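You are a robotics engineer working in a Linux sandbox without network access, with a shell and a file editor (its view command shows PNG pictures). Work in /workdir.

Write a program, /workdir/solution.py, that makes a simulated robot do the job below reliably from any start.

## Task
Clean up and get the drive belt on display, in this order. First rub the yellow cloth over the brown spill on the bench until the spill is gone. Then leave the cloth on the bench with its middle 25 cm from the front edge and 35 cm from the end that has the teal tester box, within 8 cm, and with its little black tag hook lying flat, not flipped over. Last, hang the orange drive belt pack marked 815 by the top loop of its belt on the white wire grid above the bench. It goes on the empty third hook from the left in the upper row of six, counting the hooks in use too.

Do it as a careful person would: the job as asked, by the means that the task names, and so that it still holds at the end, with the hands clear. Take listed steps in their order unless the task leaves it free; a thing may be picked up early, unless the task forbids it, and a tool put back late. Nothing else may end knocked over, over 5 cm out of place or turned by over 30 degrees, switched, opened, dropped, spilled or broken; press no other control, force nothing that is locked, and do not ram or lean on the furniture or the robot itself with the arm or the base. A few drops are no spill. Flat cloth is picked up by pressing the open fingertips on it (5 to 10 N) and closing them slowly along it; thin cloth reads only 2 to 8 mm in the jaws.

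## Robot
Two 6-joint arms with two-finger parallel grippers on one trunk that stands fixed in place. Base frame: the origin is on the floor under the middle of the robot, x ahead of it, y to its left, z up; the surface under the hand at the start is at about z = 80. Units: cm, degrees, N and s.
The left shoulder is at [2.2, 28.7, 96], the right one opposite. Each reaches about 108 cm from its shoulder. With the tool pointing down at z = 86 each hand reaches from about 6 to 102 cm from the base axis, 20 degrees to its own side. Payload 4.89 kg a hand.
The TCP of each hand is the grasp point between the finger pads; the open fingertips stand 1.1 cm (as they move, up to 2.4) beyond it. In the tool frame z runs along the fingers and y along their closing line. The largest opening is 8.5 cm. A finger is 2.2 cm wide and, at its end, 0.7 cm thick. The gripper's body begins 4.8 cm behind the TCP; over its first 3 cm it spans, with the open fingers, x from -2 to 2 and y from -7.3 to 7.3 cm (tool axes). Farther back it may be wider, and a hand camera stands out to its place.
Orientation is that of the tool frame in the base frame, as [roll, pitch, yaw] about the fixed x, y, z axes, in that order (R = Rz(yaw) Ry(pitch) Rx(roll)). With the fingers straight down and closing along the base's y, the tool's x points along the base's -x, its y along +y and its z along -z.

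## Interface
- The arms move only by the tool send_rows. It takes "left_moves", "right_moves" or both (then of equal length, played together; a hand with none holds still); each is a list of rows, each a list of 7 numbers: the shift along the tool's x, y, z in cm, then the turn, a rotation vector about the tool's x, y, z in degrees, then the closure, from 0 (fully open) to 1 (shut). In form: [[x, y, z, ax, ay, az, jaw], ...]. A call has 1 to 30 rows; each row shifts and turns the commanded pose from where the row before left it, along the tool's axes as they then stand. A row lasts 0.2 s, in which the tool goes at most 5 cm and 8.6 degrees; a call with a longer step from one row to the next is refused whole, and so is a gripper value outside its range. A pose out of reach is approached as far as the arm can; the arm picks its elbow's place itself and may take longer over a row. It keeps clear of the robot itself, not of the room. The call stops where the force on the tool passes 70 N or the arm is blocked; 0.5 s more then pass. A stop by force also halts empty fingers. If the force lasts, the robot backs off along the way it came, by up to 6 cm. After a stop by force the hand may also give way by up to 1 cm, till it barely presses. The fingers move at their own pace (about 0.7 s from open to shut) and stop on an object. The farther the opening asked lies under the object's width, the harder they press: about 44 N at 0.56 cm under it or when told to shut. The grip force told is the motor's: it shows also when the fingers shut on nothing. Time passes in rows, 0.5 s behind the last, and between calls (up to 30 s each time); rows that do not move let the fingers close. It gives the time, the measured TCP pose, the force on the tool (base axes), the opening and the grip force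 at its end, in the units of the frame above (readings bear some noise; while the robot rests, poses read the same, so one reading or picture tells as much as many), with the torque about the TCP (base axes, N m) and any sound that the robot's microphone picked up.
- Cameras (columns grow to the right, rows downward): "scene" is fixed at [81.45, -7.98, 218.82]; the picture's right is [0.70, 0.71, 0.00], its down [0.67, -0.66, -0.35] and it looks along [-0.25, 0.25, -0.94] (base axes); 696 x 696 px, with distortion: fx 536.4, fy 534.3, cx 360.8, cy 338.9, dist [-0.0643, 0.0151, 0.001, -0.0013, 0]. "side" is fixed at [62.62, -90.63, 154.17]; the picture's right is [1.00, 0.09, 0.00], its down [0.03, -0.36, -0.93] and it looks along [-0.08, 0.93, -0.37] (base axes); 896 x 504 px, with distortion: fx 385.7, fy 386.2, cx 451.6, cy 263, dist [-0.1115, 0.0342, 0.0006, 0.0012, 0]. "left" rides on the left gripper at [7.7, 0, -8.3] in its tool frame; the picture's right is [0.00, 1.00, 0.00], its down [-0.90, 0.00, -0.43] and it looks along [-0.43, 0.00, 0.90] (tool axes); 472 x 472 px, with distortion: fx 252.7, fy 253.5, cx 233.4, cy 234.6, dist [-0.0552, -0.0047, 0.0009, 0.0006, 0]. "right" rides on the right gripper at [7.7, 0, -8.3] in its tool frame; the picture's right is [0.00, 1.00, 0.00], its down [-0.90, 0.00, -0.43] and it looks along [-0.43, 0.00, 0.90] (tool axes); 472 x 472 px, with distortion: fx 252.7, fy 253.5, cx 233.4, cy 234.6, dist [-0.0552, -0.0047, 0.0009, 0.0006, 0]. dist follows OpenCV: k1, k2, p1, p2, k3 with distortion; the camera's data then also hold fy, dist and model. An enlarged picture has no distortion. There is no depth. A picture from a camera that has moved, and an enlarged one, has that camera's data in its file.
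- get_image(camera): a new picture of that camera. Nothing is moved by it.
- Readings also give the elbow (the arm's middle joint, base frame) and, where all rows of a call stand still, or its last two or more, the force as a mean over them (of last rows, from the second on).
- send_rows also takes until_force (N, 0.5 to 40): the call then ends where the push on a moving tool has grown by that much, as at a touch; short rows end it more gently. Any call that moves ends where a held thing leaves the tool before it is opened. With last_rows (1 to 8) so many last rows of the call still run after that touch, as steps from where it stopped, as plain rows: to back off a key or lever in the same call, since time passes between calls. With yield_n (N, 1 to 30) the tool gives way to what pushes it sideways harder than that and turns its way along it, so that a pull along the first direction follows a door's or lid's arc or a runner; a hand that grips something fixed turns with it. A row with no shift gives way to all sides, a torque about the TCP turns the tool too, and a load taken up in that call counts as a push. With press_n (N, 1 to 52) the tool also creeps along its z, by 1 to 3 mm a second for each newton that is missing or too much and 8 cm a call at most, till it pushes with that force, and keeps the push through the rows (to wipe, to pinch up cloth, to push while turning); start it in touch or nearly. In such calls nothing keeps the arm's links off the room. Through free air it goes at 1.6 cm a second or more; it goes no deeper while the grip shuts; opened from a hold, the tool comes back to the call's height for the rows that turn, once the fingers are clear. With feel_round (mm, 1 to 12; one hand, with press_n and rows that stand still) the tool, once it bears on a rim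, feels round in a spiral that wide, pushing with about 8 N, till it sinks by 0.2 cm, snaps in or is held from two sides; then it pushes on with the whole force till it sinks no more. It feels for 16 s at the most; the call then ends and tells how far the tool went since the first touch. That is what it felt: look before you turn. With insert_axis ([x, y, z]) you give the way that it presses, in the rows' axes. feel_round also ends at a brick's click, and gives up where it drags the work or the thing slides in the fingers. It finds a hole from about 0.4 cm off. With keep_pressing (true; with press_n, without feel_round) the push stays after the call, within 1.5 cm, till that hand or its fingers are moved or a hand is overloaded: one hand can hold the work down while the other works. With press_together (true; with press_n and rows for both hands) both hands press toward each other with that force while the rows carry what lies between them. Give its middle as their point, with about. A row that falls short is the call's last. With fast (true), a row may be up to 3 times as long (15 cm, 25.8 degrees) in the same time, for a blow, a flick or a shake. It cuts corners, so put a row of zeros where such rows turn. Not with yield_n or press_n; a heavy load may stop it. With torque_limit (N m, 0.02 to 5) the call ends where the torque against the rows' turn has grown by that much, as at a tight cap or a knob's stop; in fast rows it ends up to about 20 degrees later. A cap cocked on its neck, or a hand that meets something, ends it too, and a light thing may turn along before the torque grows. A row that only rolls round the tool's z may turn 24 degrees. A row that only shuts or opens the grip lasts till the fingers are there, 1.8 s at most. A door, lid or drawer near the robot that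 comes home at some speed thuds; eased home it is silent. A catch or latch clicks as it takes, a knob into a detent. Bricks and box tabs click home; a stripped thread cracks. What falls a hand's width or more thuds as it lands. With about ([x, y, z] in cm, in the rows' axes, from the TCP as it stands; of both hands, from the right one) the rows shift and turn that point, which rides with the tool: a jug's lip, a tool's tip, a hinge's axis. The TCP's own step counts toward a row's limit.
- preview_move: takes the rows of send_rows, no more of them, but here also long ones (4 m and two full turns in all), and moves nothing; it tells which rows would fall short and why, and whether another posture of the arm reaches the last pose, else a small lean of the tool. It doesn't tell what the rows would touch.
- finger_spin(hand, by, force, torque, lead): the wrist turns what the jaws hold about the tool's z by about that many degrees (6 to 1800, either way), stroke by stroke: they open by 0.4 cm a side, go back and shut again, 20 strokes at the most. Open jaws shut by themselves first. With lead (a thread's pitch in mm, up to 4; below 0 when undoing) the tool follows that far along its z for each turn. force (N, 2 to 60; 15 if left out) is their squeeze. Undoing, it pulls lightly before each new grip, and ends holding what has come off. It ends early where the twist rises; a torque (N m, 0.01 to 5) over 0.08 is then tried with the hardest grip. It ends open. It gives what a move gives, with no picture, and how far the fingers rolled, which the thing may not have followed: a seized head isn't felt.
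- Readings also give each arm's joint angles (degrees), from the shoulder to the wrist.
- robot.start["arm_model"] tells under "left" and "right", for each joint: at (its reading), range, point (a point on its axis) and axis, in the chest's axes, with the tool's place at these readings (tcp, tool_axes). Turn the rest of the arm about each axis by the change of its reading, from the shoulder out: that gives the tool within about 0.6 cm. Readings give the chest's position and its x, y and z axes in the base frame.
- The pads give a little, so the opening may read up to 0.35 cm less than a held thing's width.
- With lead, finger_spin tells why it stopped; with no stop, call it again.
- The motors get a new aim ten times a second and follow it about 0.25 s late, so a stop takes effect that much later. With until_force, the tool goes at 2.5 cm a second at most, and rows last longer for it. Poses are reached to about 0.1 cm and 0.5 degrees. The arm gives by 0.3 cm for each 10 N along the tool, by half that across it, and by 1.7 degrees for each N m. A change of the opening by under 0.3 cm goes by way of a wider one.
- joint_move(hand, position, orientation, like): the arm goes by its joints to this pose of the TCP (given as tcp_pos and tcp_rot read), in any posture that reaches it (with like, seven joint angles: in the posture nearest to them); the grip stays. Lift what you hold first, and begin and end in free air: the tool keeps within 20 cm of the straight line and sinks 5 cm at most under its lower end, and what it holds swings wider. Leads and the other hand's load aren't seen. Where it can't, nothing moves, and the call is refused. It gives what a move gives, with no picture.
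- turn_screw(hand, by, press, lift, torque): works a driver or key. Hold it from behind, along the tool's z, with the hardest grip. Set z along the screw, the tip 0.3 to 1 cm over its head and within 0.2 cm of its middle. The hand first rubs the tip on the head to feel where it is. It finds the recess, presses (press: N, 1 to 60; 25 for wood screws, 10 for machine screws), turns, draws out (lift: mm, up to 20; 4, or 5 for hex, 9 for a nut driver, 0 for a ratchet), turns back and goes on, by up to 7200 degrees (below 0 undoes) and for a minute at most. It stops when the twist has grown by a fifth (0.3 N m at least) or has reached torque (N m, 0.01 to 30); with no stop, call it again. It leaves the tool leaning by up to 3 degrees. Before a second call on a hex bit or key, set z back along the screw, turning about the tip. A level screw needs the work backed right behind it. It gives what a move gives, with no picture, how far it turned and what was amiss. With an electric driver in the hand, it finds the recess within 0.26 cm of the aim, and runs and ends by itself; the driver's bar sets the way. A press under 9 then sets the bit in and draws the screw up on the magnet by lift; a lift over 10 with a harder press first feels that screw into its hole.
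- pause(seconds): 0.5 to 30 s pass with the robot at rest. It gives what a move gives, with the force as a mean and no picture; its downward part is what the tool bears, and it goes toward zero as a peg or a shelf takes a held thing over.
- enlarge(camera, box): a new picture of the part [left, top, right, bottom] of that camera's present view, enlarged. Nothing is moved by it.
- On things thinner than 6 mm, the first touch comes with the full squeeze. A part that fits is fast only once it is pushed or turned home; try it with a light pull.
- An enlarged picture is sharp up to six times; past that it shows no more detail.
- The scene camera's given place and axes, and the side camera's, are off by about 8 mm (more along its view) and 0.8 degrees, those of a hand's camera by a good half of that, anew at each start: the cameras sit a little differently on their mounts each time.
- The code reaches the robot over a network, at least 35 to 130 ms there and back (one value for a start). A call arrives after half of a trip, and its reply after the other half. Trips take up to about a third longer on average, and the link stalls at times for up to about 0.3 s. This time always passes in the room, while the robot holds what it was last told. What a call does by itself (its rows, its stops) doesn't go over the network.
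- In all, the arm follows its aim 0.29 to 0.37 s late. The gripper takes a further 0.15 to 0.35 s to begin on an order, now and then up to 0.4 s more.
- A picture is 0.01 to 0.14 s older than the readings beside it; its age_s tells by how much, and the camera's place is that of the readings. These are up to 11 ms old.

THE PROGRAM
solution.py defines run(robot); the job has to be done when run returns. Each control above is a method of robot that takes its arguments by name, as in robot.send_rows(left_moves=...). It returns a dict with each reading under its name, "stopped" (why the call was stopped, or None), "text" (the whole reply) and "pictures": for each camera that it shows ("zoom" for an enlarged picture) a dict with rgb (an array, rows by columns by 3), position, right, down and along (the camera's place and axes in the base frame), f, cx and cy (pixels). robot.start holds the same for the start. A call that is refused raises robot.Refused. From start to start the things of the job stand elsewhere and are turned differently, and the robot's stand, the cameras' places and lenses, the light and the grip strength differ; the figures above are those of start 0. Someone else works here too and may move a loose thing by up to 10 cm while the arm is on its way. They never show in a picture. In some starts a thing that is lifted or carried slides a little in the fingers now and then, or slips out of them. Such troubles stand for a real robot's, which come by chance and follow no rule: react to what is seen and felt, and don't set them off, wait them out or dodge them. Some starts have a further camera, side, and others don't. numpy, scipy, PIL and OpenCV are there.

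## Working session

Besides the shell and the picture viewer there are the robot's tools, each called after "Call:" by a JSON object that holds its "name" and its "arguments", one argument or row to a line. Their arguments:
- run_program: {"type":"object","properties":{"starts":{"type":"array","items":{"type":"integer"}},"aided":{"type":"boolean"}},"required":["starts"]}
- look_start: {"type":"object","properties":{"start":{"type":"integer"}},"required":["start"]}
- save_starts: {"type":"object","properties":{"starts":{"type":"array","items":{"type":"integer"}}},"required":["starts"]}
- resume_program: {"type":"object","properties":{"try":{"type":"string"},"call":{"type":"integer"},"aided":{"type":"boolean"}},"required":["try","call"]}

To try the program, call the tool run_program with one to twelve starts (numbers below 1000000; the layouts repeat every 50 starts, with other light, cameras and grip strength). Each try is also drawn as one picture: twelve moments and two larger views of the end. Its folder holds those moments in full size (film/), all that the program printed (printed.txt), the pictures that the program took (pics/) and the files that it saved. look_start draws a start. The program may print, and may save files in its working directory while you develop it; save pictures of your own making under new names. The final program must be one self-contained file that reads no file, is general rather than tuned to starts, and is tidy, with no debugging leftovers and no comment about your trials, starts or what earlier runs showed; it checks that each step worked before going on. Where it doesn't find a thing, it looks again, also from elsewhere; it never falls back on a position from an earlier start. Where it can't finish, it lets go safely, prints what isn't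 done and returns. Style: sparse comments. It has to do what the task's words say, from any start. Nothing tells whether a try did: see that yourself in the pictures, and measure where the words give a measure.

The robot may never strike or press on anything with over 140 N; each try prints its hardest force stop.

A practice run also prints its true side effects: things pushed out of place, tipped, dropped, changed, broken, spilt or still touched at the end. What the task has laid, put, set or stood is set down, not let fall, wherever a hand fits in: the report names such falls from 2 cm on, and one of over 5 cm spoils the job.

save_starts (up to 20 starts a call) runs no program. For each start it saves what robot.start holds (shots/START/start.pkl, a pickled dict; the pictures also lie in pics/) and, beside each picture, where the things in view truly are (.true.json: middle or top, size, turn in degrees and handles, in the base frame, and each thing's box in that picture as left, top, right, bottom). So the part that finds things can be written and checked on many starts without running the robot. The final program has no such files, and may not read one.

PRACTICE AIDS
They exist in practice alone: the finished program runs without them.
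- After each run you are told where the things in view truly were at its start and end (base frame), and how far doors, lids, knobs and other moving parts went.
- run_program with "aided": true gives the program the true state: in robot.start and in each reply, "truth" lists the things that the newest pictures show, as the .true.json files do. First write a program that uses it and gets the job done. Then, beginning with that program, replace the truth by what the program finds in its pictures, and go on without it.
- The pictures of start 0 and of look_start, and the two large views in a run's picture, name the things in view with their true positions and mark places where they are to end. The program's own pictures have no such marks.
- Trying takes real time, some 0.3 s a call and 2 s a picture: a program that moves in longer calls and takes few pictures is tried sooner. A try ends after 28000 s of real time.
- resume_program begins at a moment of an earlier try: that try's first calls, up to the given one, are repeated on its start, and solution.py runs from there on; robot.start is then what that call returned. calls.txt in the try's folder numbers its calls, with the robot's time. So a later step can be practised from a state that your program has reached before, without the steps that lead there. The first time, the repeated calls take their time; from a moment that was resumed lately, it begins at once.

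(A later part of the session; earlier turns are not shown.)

View /workdir/out/mont.png

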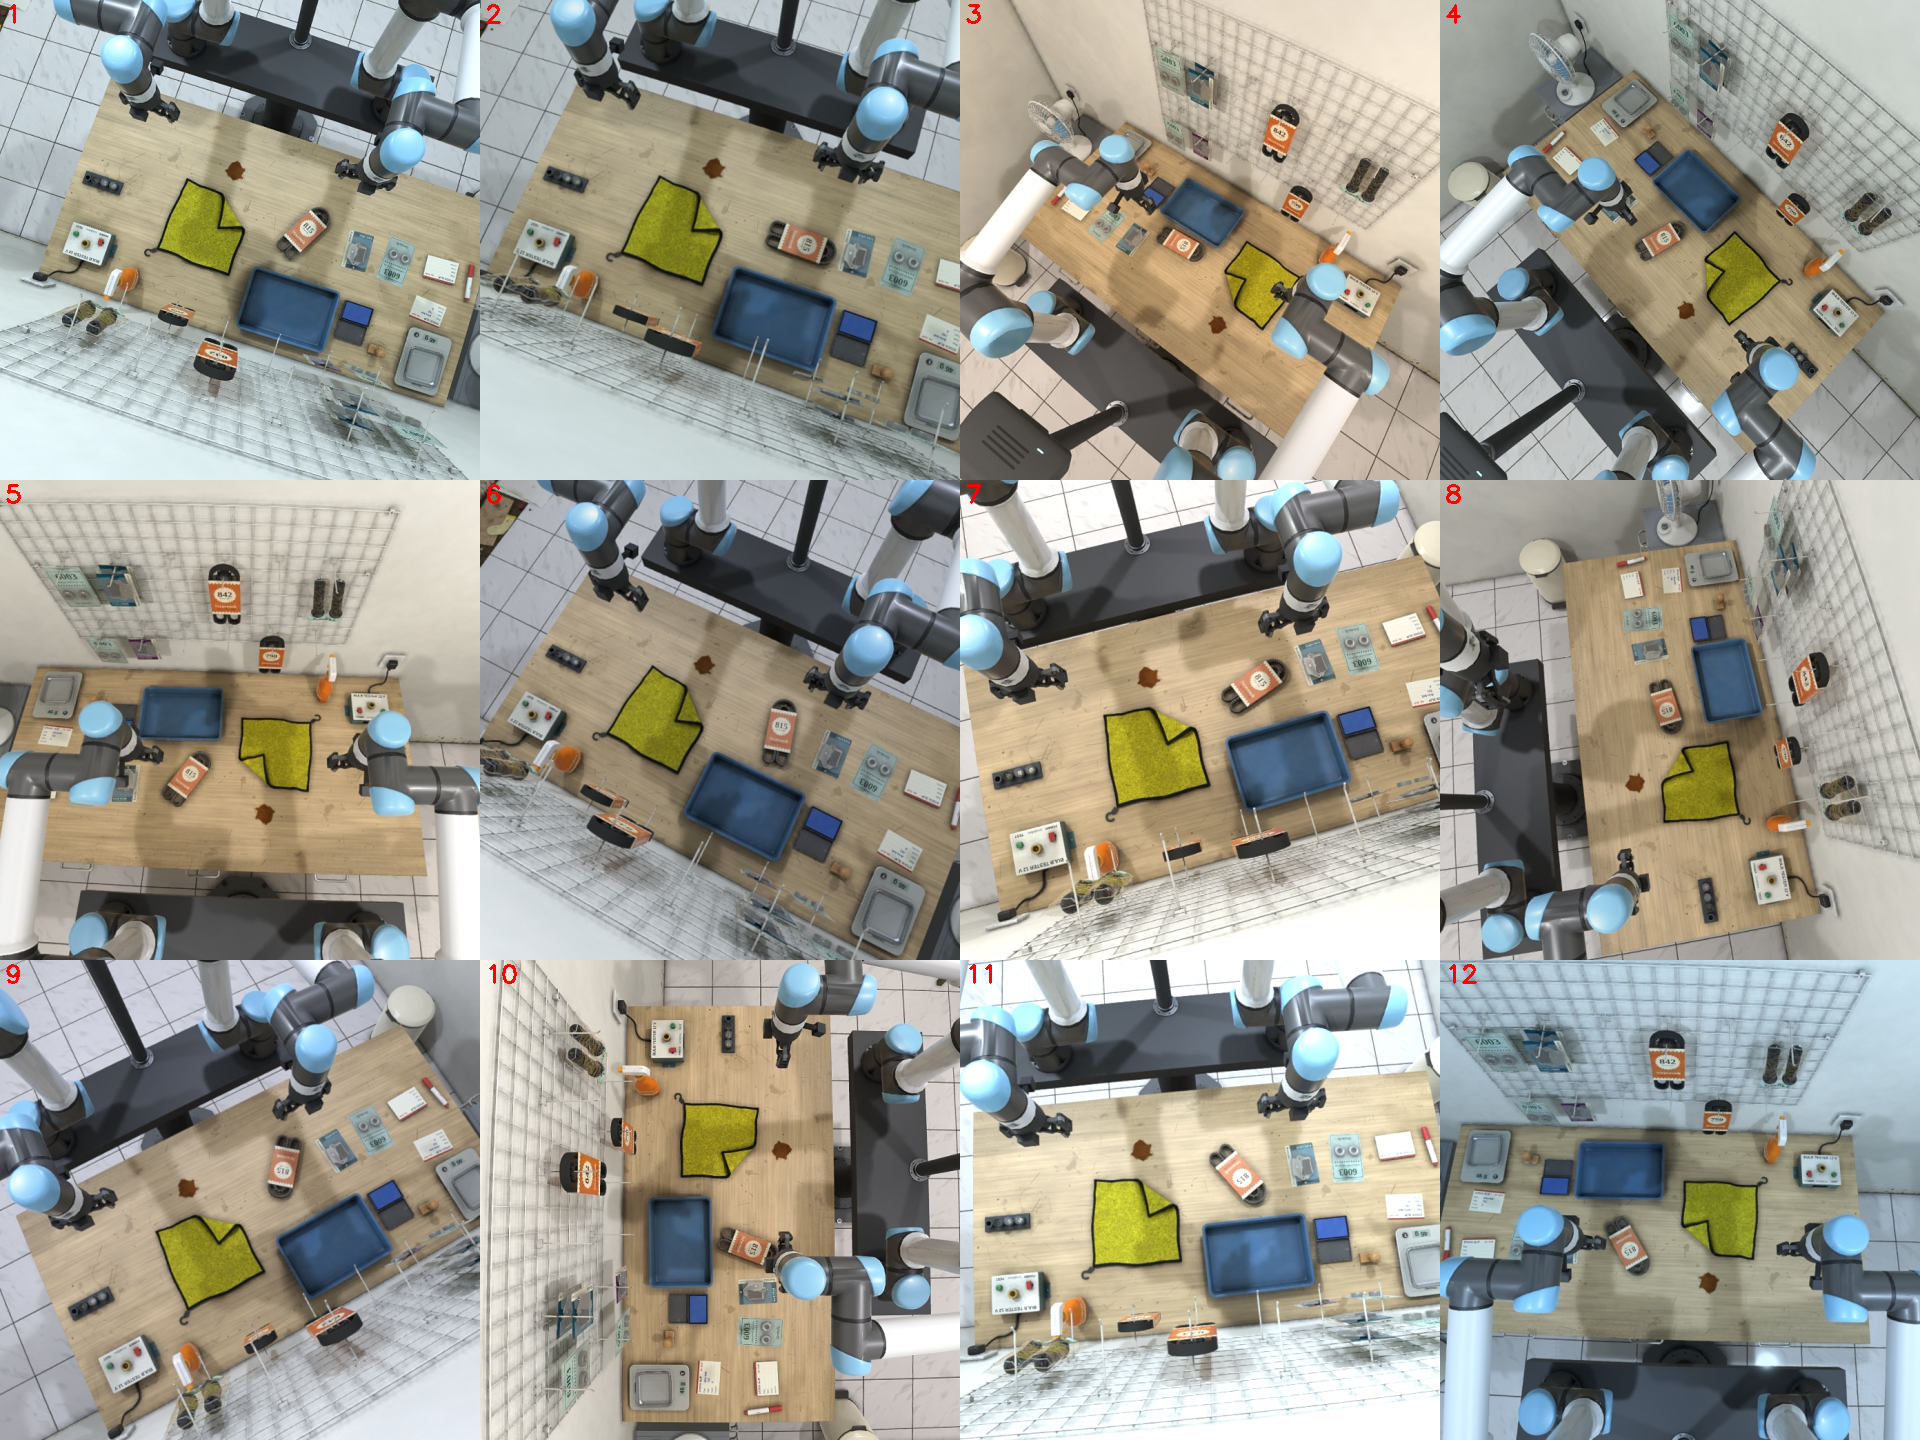

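```bash
cd /workdir; cat > dev/base.py <<'E'
import numpy as np, cv2, pickle, time
from scipy.spatial.transform import Rotation as Rot

def rpy(a): return Rot.from_euler('xyz', a, degrees=True).as_matrix()
def frame(z, x):
    z=np.array(z,float); z/=np.linalg.norm(z); x=np.array(x,float); x=x-z*(x@z); x/=np.linalg.norm(x)
    return np.column_stack([x,np.cross(z,x),z])
DOWN=frame([0,0,-1],[-1,0,0])
def rz(a): return Rot.from_euler('z',a,degrees=True).as_matrix()
def ry(a): return Rot.from_euler('y',a,degrees=True).as_matrix()
def rx(a): return Rot.from_euler('x',a,degrees=True).as_matrix()
class Bot:
    def __init__(s,robot):
        s.r=robot; s.last=robot.start; s.jaw={'left':0.,'right':0.}; s.n=0
    def pose(s,h): return np.array(s.last[h+'_tcp_pos']), rpy(s.last[h+'_tcp_rot'])
    def rows(s,h,p,R,step=4.5,turn=8,jaw=None,frm=None):
        p0,R0=frm or s.pose(h); p=np.array(p,float)
        rv=Rot.from_matrix(R0.T@R).as_rotvec(degrees=True)
        n=int(max(1,np.ceil(np.linalg.norm(p-p0)/step),np.ceil(np.linalg.norm(rv)/turn)))
        if jaw is not None: s.jaw[h]=jaw
        out=[];Rc=R0;dR=Rot.from_rotvec(rv/n,degrees=True).as_matrix()
        for i in range(n):
            out.append([*map(float,Rc.T@(p-p0)/n),*map(float,rv/n),s.jaw[h]]); Rc=Rc@dR
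        return out
    def send(s,h,rows,**k):
        for i in range(0,len(rows),30):
            s.last=s.r.send_rows(**{h+'_moves':rows[i:i+30]},**k)
            if s.last['stopped']: print('STOPPED',s.last['stopped']); break
        return s.last
    def move(s,h,p,R=None,step=4.5,turn=8,jaw=None,**k):
        R=s.pose(h)[1] if R is None else R
        return s.send(h,s.rows(h,p,R,step,turn,jaw),**k)
    def save(s,name,res):
        for c,p in res['pictures'].items():
            cv2.imwrite(f'{name}_{c}.png',p['rgb'][:,:,::-1])
        pickle.dump(res,open(name+'.pkl','wb'))
E
cat dev/base.py > solution.py; cat >> solution.py <<'E'
def run(robot):
    b=Bot(robot)
    T={t['name']:t for t in robot.start['truth']} if isinstance(robot.start['truth'],list) else robot.start['truth']
    print(robot.start['truth'])
    c=np.array(T['815 drive belt pack']['centre'])
    r=b.move('left',c+[0,0,30],DOWN); print(r['text']); print(r.keys(), r['pictures'].keys())
    yaw=T['815 drive belt pack']['yaw']
    R=rz(44)@DOWN
    r=b.move('left',c+[0,0,16],R); 
    b.save('a',robot.get_image(camera='left'))
    r=robot.enlarge(camera='left',box=[100,30,370,300]); print(r['text']); print({k:(v.shape if k=='rgb' else v) for k,v in r['pictures']['zoom'].items()}); b.save('b',r)
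    R=rz(-46)@DOWN
    r=b.move('left',c+[0,0,14],R); 
    b.save('c',robot.get_image(camera='left'))
    b.save('d',robot.enlarge(camera='left',box=[100,30,370,300]))
    b.move('left',[55,25,125],DOWN)
    F=frame([1,0,0],[0,0,1])
    r=b.move('left',[65,22,130],F); print(r['text'])
    b.save('e',robot.get_image(camera='left'))
    r=b.move('left',[80,22.5,140],F); print(r['text'])
    b.save('f',robot.get_image(camera='left'))
    b.save('g',robot.enlarge(camera='left',box=[150,60,310,220]))
    b.save('h',robot.enlarge(camera='side',box=[560,110,700,250]))
    b.move('right',[65,-18,105],DOWN)
    b.save('i',robot.get_image(camera='right'))
E
```

```text
(no output)
```

Call:
{"name": "run_program", "arguments": {
  "starts": [0],
  "aided": true
}}

```text
start 0: the program ran to its end; ended at 20 s after 16 calls; force stops 0; side effects: none; picture: runs/005_start0/film.png
truly, at the start (base frame, cm): microfibre cloth middle [69.0, -11.0, 80.5]; bench top top [65.0, 15.0, 80.0], turned -180.0 degrees; 815 drive belt pack middle [63.9, 28.1, 81.1], turned -136.0 degrees; third upper bench hook top [98.0, 22.5, 143.0], turned -90.0 degrees
truly, at the end (base frame, cm): microfibre cloth middle [69.0, -11.0, 80.5]; bench top top [65.0, 15.0, 80.0], turned -180.0 degrees; 815 drive belt pack middle [63.9, 28.1, 81.1], turned -136.0 degrees; third upper bench hook top [98.0, 22.5, 143.0], turned -90.0 degrees; front brake pad pack middle [96.9, 37.7, 136.3], turned -88.0 degrees; 842 drive belt pack middle [98.0, 7.5, 134.1], turned -90.0 degrees; front brake pad pack middle [100.0, 37.7, 136.3], turned -92.0 degrees; cloth hook middle [83.8, -27.4, 80.2], turned -139.0 degrees; 790 drive belt pack middle [97.5, -7.5, 104.8], turned -90.0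 degrees; indicator bulb middle [65.0, -47.6, 83.2], turned -180.0 degrees; degreaser spray bottle middle [96.0, -30.5, 91.2], turned -180.0 degrees; degreaser spray bottle trigger middle [99.1, -30.5, 98.0], turned to -0.0 degrees (shut 0.0, open 20.0); tester power switch middle [85.8, -44.2, 85.7], turned to -12.0 degrees (shut -12.0, open 12.0); indicator bulb middle [65.0, -51.1, 83.2], turned -180.0 degrees; bearing pack middle [98.7, 52.4, 134.9], turned -89.0 degrees; rear brake pad pack middle [96.9, 37.7, 106.3], turned -87.0 degrees
truly, parts that move: plugs drawer slides from 0 (shut) to 330 (open) mm: 0 at the start, 0 to 0 on the way, 0 at the end; degreaser spray bottle trigger turns from 0 (shut) to 20 (open) degrees: -0 at the start, -0 to -0 on the way, -0 at the end; tester power switch turns from -12 (shut) to 12 (open) degrees: -12 at the start, -12 to -12 on the way, -12 at the end
ime', 'left_tcp_pos', 'left_tcp_rot', 'left_ft_force', 'left_moment', 'left_finger_gap', 'left_finger_force', 'left_joint angles', 'left_elbow', 'right_tcp_pos', 'right_tcp_rot', 'right_ft_force', 'right_moment', 'right_finger_gap', 'right_finger_force', 'right_joint angles', 'right_elbow', "left joints allow a turn about the tool's z of", 'chest position', 'chest axes', 'truth', 'pictures']) dict_keys([])
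1.63 times; it has an f, cx and cy of its own
{'position': array([ 58.35,  22.91, 105.52]), 'right': array([-0.6917,  0.7222, -0.0026]), 'down': array([0.6511, 0.6251, 0.4307]), 'along': array([ 0.3126,  0.2962, -0.9025]), 'f': 412.4, 'cx': 233.4, 'cy': 360.2, 'age_s': 0.037, 'rgb': (472, 472, 3)}
time: 16.4
left_tcp_pos: [64.7, 21.92, 129.84]
left_tcp_rot: [-90.0, -85.5, -93.0]
left_ft_force: [-0.5, 0.9, 0.3]
left_moment: [0.01, 0.01, 0.0]
left_finger_gap: 8.5
left_finger_force: 0.2
left_joint angles: [8.6, 3.3, 0.0, 115.0, 208.3, 95.7, 175.5]
left_elbow: [8.07, 41.06, 138.47]
left hand out of reach, approached as far as the arm can: row 23 (row 23: joint 6 at its end (1 is at the shoulder); short by 0.2 cm and 5.0 degrees)
right_tcp_pos: [51.27, -28.22, 122.93]
right_tcp_rot: [180.0, 0.0, -180.0]
right_ft_force: [-0.7, 0.8, -0.6]
right_moment: [0.02, 0.04, 0.0]
right_finger_gap: 8.54
right_finger_force: 0.0
right_joint angles: [0.5, -3.8, 0.0, 80.9, 77.1, 90.0, 0.5]
right_elbow: [3.06, -41.46, 138.52]
left joints allow a turn about the tool's z of: [350.0, 0.0]
chest position: [-0.0, -0.02, 96.01]
chest axes: [[1.0, -0.0001, 0.0], [0.0001, 1.0, 0.0001], [0.0, -0.0001, 1.0]]
time: 17.9
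left_tcp_pos: [72.78, 22.29, 135.08]
left_tcp_rot: [-85.3, -85.4, -96.1]
left_ft_force: [0.3, -0.1, 0.2]
left_moment: [0.01, 0.0, 0.0]
left_finger_gap: 8.5
left_finger_force: 0.0
left_joint angles: [7.5, 10.4, 0.0, 98.7, 199.5, 96.1, 175.4]
left_elbow: [13.62, 40.02, 138.05]
left hand out of reach, approached as far as the arm can: row 3 (row 3: joint 6 at its end (1 is at the shoulder); short by 1.2 cm and 3.0 degrees)
right_tcp_pos: [51.28, -28.22, 122.93]
right_tcp_rot: [180.0, 0.0, -180.0]
right_ft_force: [0.0, -0.4, -0.4]
right_moment: [0.01, 0.01, 0.0]
right_finger_gap: 8.54
right_finger_force: 0.1
right_joint angles: [0.5, -3.8, 0.0, 80.9, 77.1, 90.0, 0.5]
right_elbow: [3.06, -41.46, 138.52]
left joints allow a turn about the tool's z of: [350.0, 0.0]
chest position: [0.01, -0.01, 96.01]
chest axes: [[1.0, -0.0001, -0.0001], [0.0001, 1.0, 0.0], [0.0001, 0.0, 1.0]]
```

```bash
cd /workdir; ls -R runs/005_start0 | head -70; cat runs/005_start0/calls.txt; head -c 3000 runs/005_start0/printed.txt
cat > dev/cat.py <<'E'
import sys,cv2,numpy as np
nc=int(sys.argv[1]); sz=int(sys.argv[2]); ims=[]
for f in sys.argv[3:]:
    im=cv2.imread(f); 
    im=cv2.resize(im,(sz,int(sz*im.shape[0]/im.shape[1])),interpolation=cv2.INTER_AREA if sz<im.shape[1] else cv2.INTER_CUBIC)
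    cv2.putText(im,'/'.join(f.split('/')[-3:])[-40:] if sz>=400 else f.split('/')[-1],(5,14),0,0.45,(0,0,255),1); ims.append(im)
H=max(a.shape[0] for a in ims)
ims=[np.pad(a,((0,H-a.shape[0]),(0,0),(0,0))) for a in ims]
while len(ims)%nc: ims.append(ims[0]*0)
cv2.imwrite('out/cat.png',np.vstack([np.hstack(ims[k:k+nc]) for k in range(0,len(ims),nc)]))
E
python3 dev/cat.py 3 600 runs/005_start0/{a,b,c,d,e,f,g,h,i}_*.png
```

```text
runs/005_start0:
a.pkl
a_left.png
b.pkl
b_zoom.png
c.pkl
c_left.png
calls.txt
d.pkl
d_zoom.png
e.pkl
e_left.png
f.pkl
f_left.png
film
film.png
g.pkl
g_zoom.png
h.pkl
h_zoom.png
i.pkl
i_right.png
pics
printed.txt
solution.py

runs/005_start0/film:
00_0s.png
01_0s.png
02_5s.png
03_5s.png
04_5s.png
05_11s.png
06_11s.png
07_16s.png
08_16s.png
09_16s.png
10_20s.png
11_20s.png

runs/005_start0/pics:
000_left.json
000_left.png
000_right.json
000_right.png
000_scene.json
000_scene.png
000_side.json
000_side.png
004_left.json
004_left.png
005_zoom.json
005_zoom.png
007_left.json
007_left.png
008_zoom.json
008_zoom.png
013_left.json
013_left.png
015_left.json
015_left.png
016_zoom.json
016_zoom.png
017_zoom.json
017_zoom.png
019_right.json
019_right.png
1 3.2 s send_rows
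2 5.1 s send_rows
3 5.2 s get_image
4 5.4 s enlarge
5 8.6 s send_rows
6 8.7 s get_image
7 8.8 s enlarge
8 11.0 s send_rows
9 16.4 s send_rows
10 16.5 s get_image
11 17.9 s send_rows
12 18.0 s get_image
13 18.1 s enlarge
14 18.3 s enlarge
15 20.3 s send_rows
16 20.4 s get_image
[{'name': 'microfibre cloth', 'centre': [69.0, -11.0, 80.5], 'corners': [[82.2, -25.6, 80.4], [83.0, 3.1, 80.4], [65.2, 2.9, 81.4], [53.5, -23.4, 81.1]], 'top_z': 82.2}, {'name': 'bench top', 'top': [65.0, 15.0, 80.0], 'size': [76.0, 156.0], 'yaw': -180.0}, {'name': '815 drive belt pack', 'centre': [63.9, 28.1, 81.1], 'size': [8.7, 22.5, 2.2], 'yaw': -136.0, 'tilt': 0, 'foot_top_z': [80.0, 82.2]}, {'name': 'third upper bench hook', 'top': [98.0, 22.5, 143.0], 'size': [0.6, 10.0], 'yaw': -90.0}]
time: 3.2
left_tcp_pos: [63.82, 27.97, 110.98]
left_tcp_rot: [-180.0, -0.1, -180.0]
left_ft_force: [-0.8, -0.5, 0.5]
left_moment: [0.0, 0.01, -0.03]
left_finger_gap: 8.5
left_finger_force: 0.2
left_joint angles: [0.6, 12.1, 0.0, 81.4, 93.3, 90.0, 0.6]
left_elbow: [14.84, 41.27, 137.47]
right_tcp_pos: [51.26, -28.21, 122.94]
right_tcp_rot: [180.0, 0.0, -180.0]
right_ft_force: [0.3, -0.6, 0.4]
right_moment: [0.02, -0.02, 0.02]
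right_finger_gap: 8.54
right_finger_force: 0.0
right_joint angles: [0.5, -3.8, 0.0, 80.9, 77.1, 90.0, 0.5]
right_elbow: [3.06, -41.46, 138.52]
left joints allow a turn about the tool's z of: [170.0, -170.0]
chest position: [-0.0, -0.02, 96.01]
chest axes: [[1.0, 0.0, 0.0001], [0.0, 1.0, 0.0001], [-0.0001, -0.0001, 1.0]]
dict_keys(['stopped', 'text', 'time', 'left_tcp_pos', 'left_tcp_rot', 'left_ft_force', 'left_moment', 'left_finger_gap', 'left_finger_force', 'left_joint angles', 'left_elbow', 'right_tcp_pos', 'right_tcp_rot', 'right_ft_force', 'right_moment', 'right_finger_gap', 'right_finger_force', 'right_joint angles', 'right_elbow', "left joints allow a turn about the tool's z of", 'chest position', 'chest axes', 'truth', 'pictures']) dict_keys([])
1.63 times; it has an f, cx and cy of its own
{'position': array([ 58.35,  22.91, 105.52]), 'right': array([-0.6917,  0.7222, -0.0026]), 'down': array([0.6511, 0.6251, 0.4307]), 'along': array([ 0.3126,  0.2962, -0.9025]), 'f': 412.4, 'cx': 233.4, 'cy': 360.2, 'age_s': 0.037, 'rgb': (472, 472, 3)}
time: 16.4
left_tcp_pos: [64.7, 21.92, 129.84]
left_tcp_rot: [-90.0, -85.5, -93.0]
left_ft_force: [-0.5, 0.9, 0.3]
left_moment: [0.01, 0.01, 0.0]
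left_finger_gap: 8.5
left_finger_force: 0.2
left_joint angles: [8.6, 3.3, 0.0, 115.0, 208.3, 95.7, 175.5]
left_elbow: [8.07, 41.06, 138.47]
left hand out of reach, approached as far as the arm can: row 23 (row 23: joint 6 at its end (1 is at the shoulder); short by 0.2 cm and 5.0 degrees)
right_tcp_pos: [51.27, -28.22, 122.93]
right_tcp_rot: [180.0, 0.0, -180.0]
right_ft_force: [-0.7, 0.8, -0.6]
right_moment: [0.02, 0.04, 0.0]
right_finger_gap: 8.54
right_finger_force: 0.0
right_joint angles: [0.5, -3.8, 0.0, 80.9, 77.1, 90.0, 0.5]
right_elbow: [3.06, -41.46, 138.52]
left joints allow a turn about the tool's z of: [350.0, 0.0]
chest position: [-0.0, -0.02, 96.01]
chest axes: [[1.0, -0.0001, 0.0], [0.0001, 1.0, 0.0001], [0.0, -0.0001, 1.0]]
time: 17.9
left_tcp_pos: [72.78, 22.29, 135.08]
left_tcp_rot: [-85.3, -85.4, -96.1]
left_ft_force: [0.3, -0.1, 0
```

View /workdir/out/cat.png

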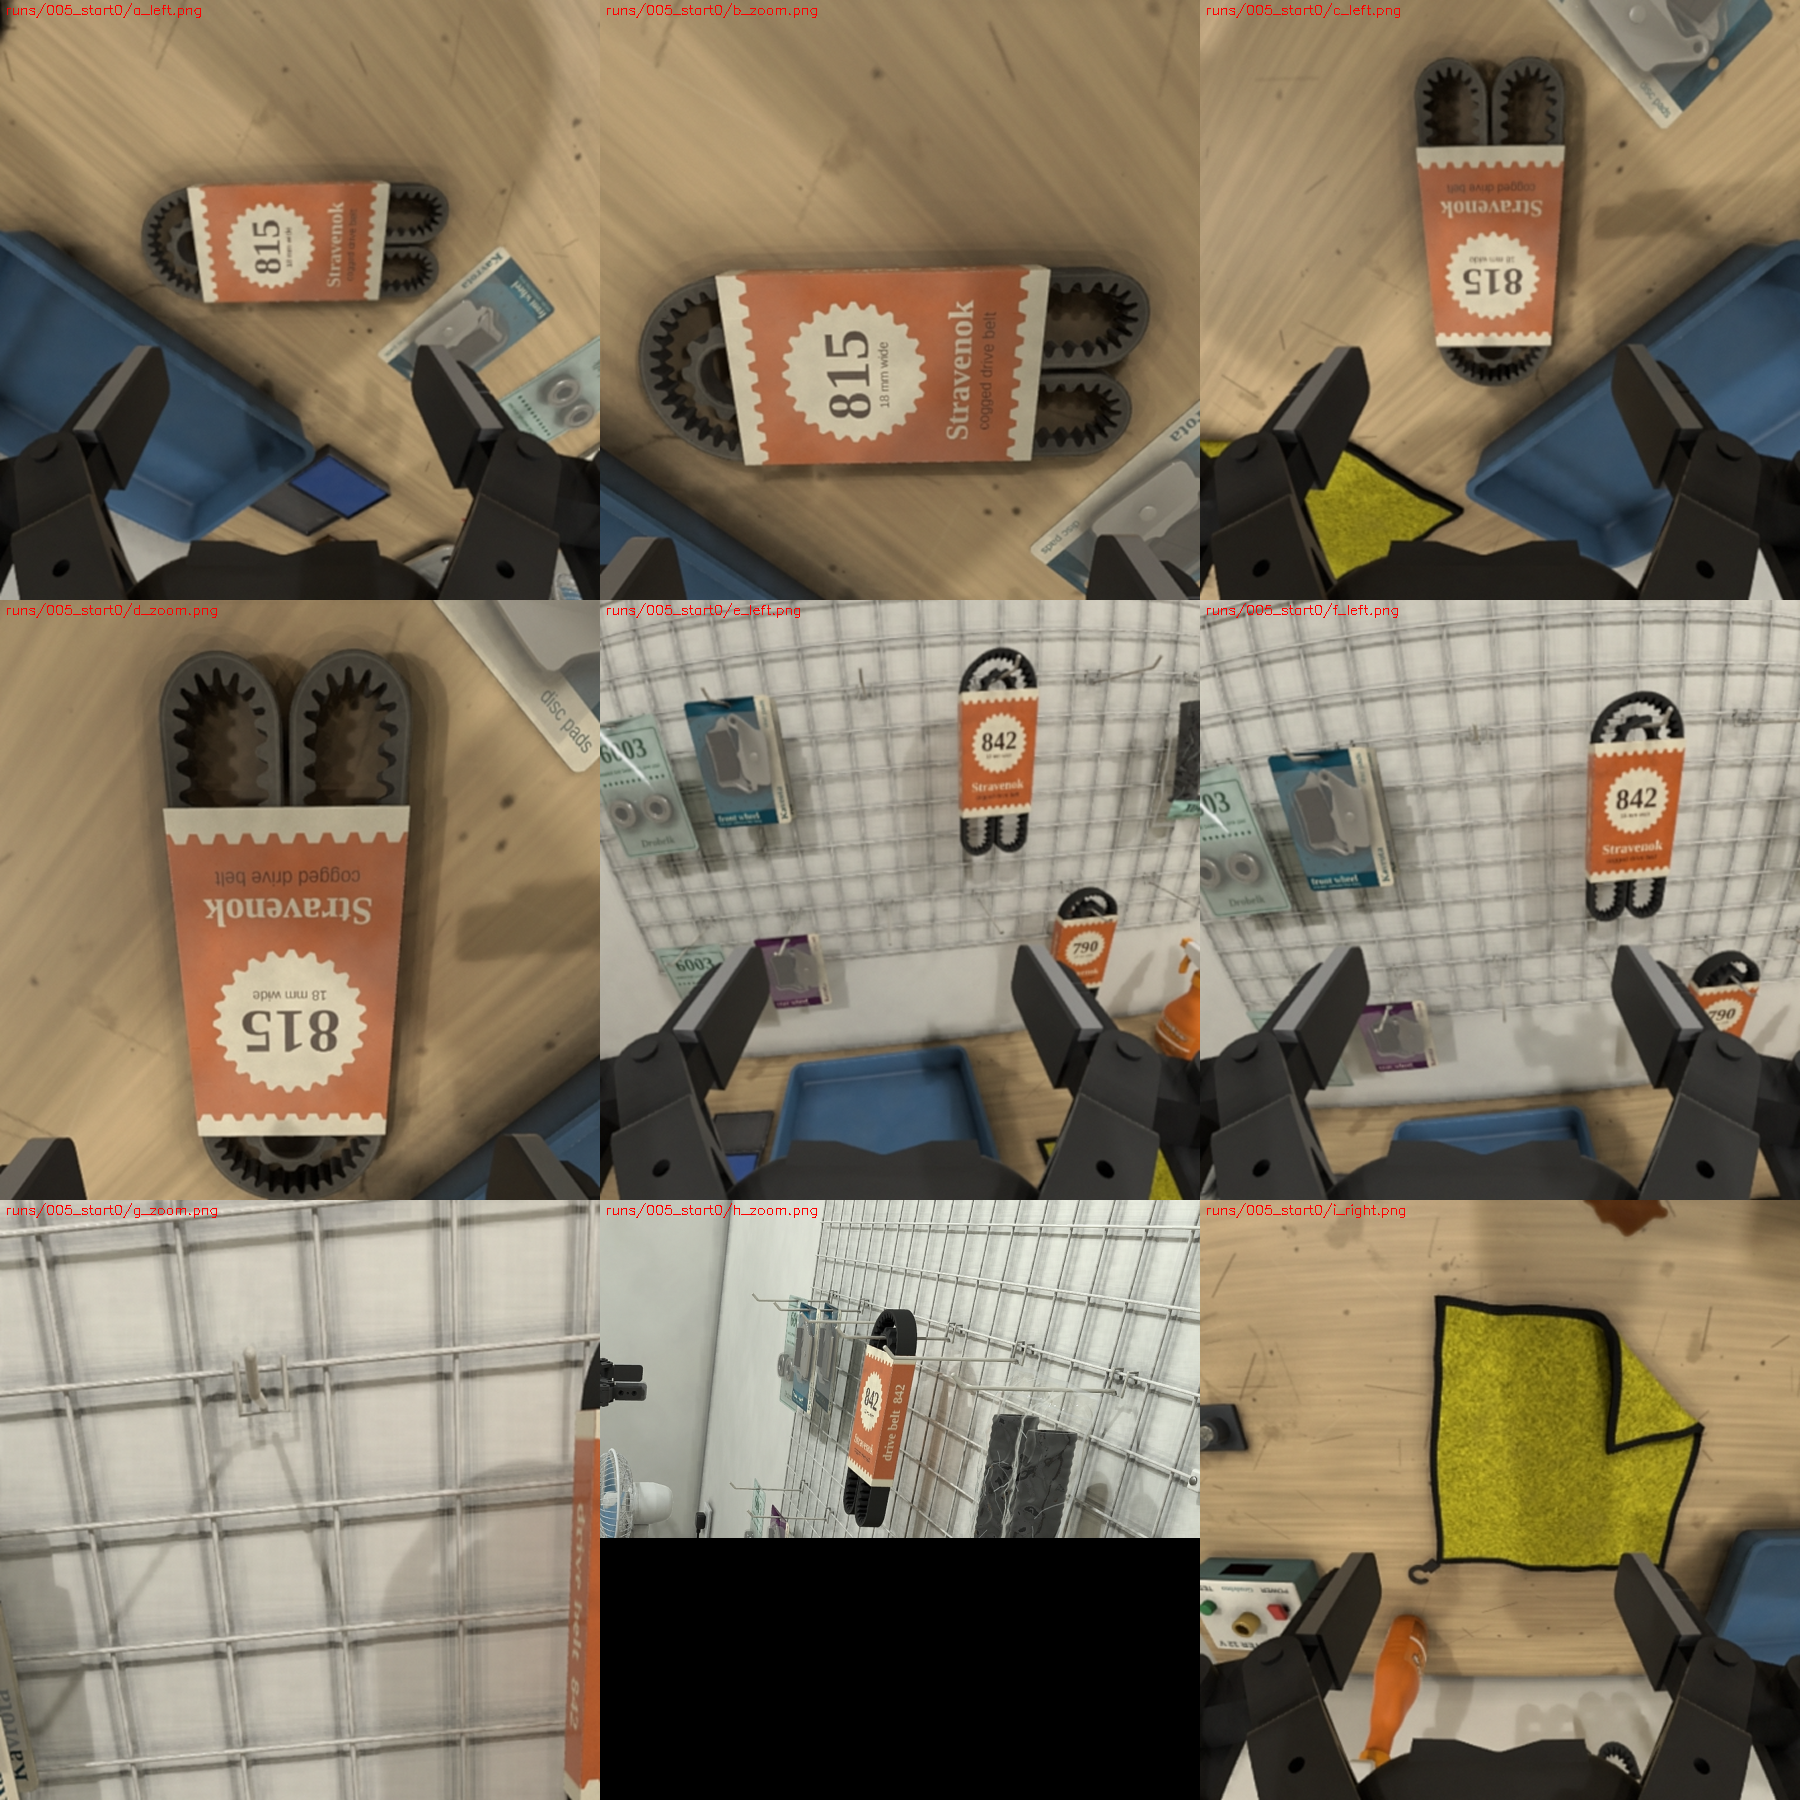

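```bash
cd /workdir; cat >> dev/base.py <<'E'
CAM_P=np.array([7.7,0,-8.3]); CAM_R=np.column_stack([[0,1,0],[-0.9027,0,-0.4303],[-0.4303,0,0.9027]])
def campose(eye,at,down):
    eye=np.array(eye,float); a=np.array(at,float)-eye; a/=np.linalg.norm(a)
    d=np.array(down,float); d-=a*(d@a); d/=np.linalg.norm(d)
    Rc=np.column_stack([np.cross(d,a),d,a]); R=Rc@CAM_R.T
    R=Rot.from_matrix(R).as_matrix()
    return eye-R@CAM_P,R
E
cat dev/base.py > solution.py; cat >> solution.py <<'E'
def run(robot):
    b=Bot(robot); t0=time.time()
    c=np.array([63.9,28.1,81.1]); up=np.array([np.cos(np.radians(-46)),np.sin(np.radians(-46)),0])
    k=[0]
    def shot(h,eye,at,down,box=None,name='v'):
        p,R=campose(eye,at,down); r=b.move(h,p,R)
        print(name,k[0],r[h+'_tcp_pos'],r[h+'_joint angles'],[l for l in r['text'].split('\n') if 'reach' in l])
        b.save(f'{name}{k[0]:02d}',robot.get_image(camera=h))
        if box: b.save(f'{name}{k[0]:02d}z',robot.enlarge(camera=h,box=box))
        k[0]+=1
    b.move('left',c+[0,0,30],DOWN)
    for s in (8.5,0,-8.5):
        shot('left',c+s*up+[0,0,25],c+s*up,up,[170,170,300,300] if s else [100,100,370,370],'p')
    b.move('left',[60,22,120],DOWN)
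    shot('left',[72,7.5,143],[98,7.5,143],[0,0,1],[190,190,280,280],'h')
    shot('left',[72,22.5,143],[98,22.5,143],[0,0,1],[190,190,280,280],'h')
    shot('left',[75,38,143],[98,22.5,143],[0,0,1],[160,160,310,310],'h')
    shot('left',[75,10,143],[98,22.5,143],[0,0,1],[160,160,310,310],'h')
    shot('left',[75,22.5,128],[98,22.5,143],[0,0,1],[160,160,310,310],'h')
    shot('left',[55,15,128],[98,15,138],[0,0,1],None,'h')
    shot('left',[55,30,128],[98,15,138],[0,0,1],None,'h')
    shot('left',[55,15,150],[98,15,138],[0,0,1],None,'h')
    print(time.time()-t0)
E
```

```text
(no output)
```

Call:
{"name": "run_program", "arguments": {
  "starts": [0],
  "aided": true
}}

```text
start 0: the program ran to its end; ended at 29 s after 32 calls; force stops 0; side effects: none; picture: runs/006_start0/film.png
truly, at the start (base frame, cm): microfibre cloth middle [69.0, -11.0, 80.5]; bench top top [65.0, 15.0, 80.0], turned -180.0 degrees; 815 drive belt pack middle [63.9, 28.1, 81.1], turned -136.0 degrees; third upper bench hook top [98.0, 22.5, 143.0], turned -90.0 degrees
truly, at the end (base frame, cm): microfibre cloth middle [69.0, -11.0, 80.5]; bench top top [65.0, 15.0, 80.0], turned -180.0 degrees; 815 drive belt pack middle [63.9, 28.1, 81.1], turned -136.0 degrees; third upper bench hook top [98.0, 22.5, 143.0], turned -90.0 degrees; 842 drive belt pack middle [98.0, 7.5, 134.1], turned -90.0 degrees; front brake pad pack middle [96.9, 37.7, 136.3], turned -88.0 degrees; front brake pad pack middle [100.0, 37.7, 136.3], turned -92.0 degrees
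truly, parts that move: plugs drawer slides from 0 (shut) to 330 (open) mm: 0 at the start, 0 to 0 on the way, 0 at the end
p 0 [72.1, 19.69, 95.48] [12.3, 44.6, 0.0, 53.1, 76.1, 103.7, -31.1] []
p 1 [66.37, 25.86, 95.11] [8.4, 33.2, 0.0, 73.1, 85.8, 105.0, -34.8] []
p 2 [60.42, 31.7, 95.41] [4.1, 23.3, 0.0, 88.3, 92.3, 106.9, -39.1] []
h 3 [82.46, 7.68, 146.5] [20.2, 32.7, 0.0, 32.8, 128.4, 108.3, 9.4] []
h 4 [82.96, 22.39, 146.54] [6.3, 21.2, 0.0, 50.8, 136.7, 95.5, 2.5] []
h 5 [84.04, 32.06, 146.38] [-15.0, 21.7, 0.0, 48.4, 123.7, 47.2, -26.7] []
h 6 [84.41, 15.21, 146.08] [21.1, 49.1, 0.0, 2.3, 105.4, 133.6, 26.8] []
h 7 [82.28, 22.3, 136.97] [6.8, 24.8, 0.0, 81.0, 203.2, 96.9, -0.7] []
h 8 [64.89, 15.11, 133.71] [19.7, 2.5, 0.0, 101.2, 180.6, 109.2, 4.2] []
h 9 [64.17, 26.87, 133.79] [-9.9, -9.1, 0.0, 111.5, 177.8, 61.7, -7.1] []
h 10 [66.06, 14.95, 150.35] [17.3, 11.3, 0.0, 45.8, 104.6, 102.9, 11.6] []
43.71111536026001
```

```bash
cd /workdir; d=$(ls -d runs/*/ | tail -1); cat $d/printed.txt; python3 dev/cat.py 3 600 $d/p*z_zoom.png $d/h*z_zoom.png $d/h08_left.png
```

```text
p 0 [72.1, 19.69, 95.48] [12.3, 44.6, 0.0, 53.1, 76.1, 103.7, -31.1] []
p 1 [66.37, 25.86, 95.11] [8.4, 33.2, 0.0, 73.1, 85.8, 105.0, -34.8] []
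p 2 [60.42, 31.7, 95.41] [4.1, 23.3, 0.0, 88.3, 92.3, 106.9, -39.1] []
h 3 [82.46, 7.68, 146.5] [20.2, 32.7, 0.0, 32.8, 128.4, 108.3, 9.4] []
h 4 [82.96, 22.39, 146.54] [6.3, 21.2, 0.0, 50.8, 136.7, 95.5, 2.5] []
h 5 [84.04, 32.06, 146.38] [-15.0, 21.7, 0.0, 48.4, 123.7, 47.2, -26.7] []
h 6 [84.41, 15.21, 146.08] [21.1, 49.1, 0.0, 2.3, 105.4, 133.6, 26.8] []
h 7 [82.28, 22.3, 136.97] [6.8, 24.8, 0.0, 81.0, 203.2, 96.9, -0.7] []
h 8 [64.89, 15.11, 133.71] [19.7, 2.5, 0.0, 101.2, 180.6, 109.2, 4.2] []
h 9 [64.17, 26.87, 133.79] [-9.9, -9.1, 0.0, 111.5, 177.8, 61.7, -7.1] []
h 10 [66.06, 14.95, 150.35] [17.3, 11.3, 0.0, 45.8, 104.6, 102.9, 11.6] []
43.71111536026001
```

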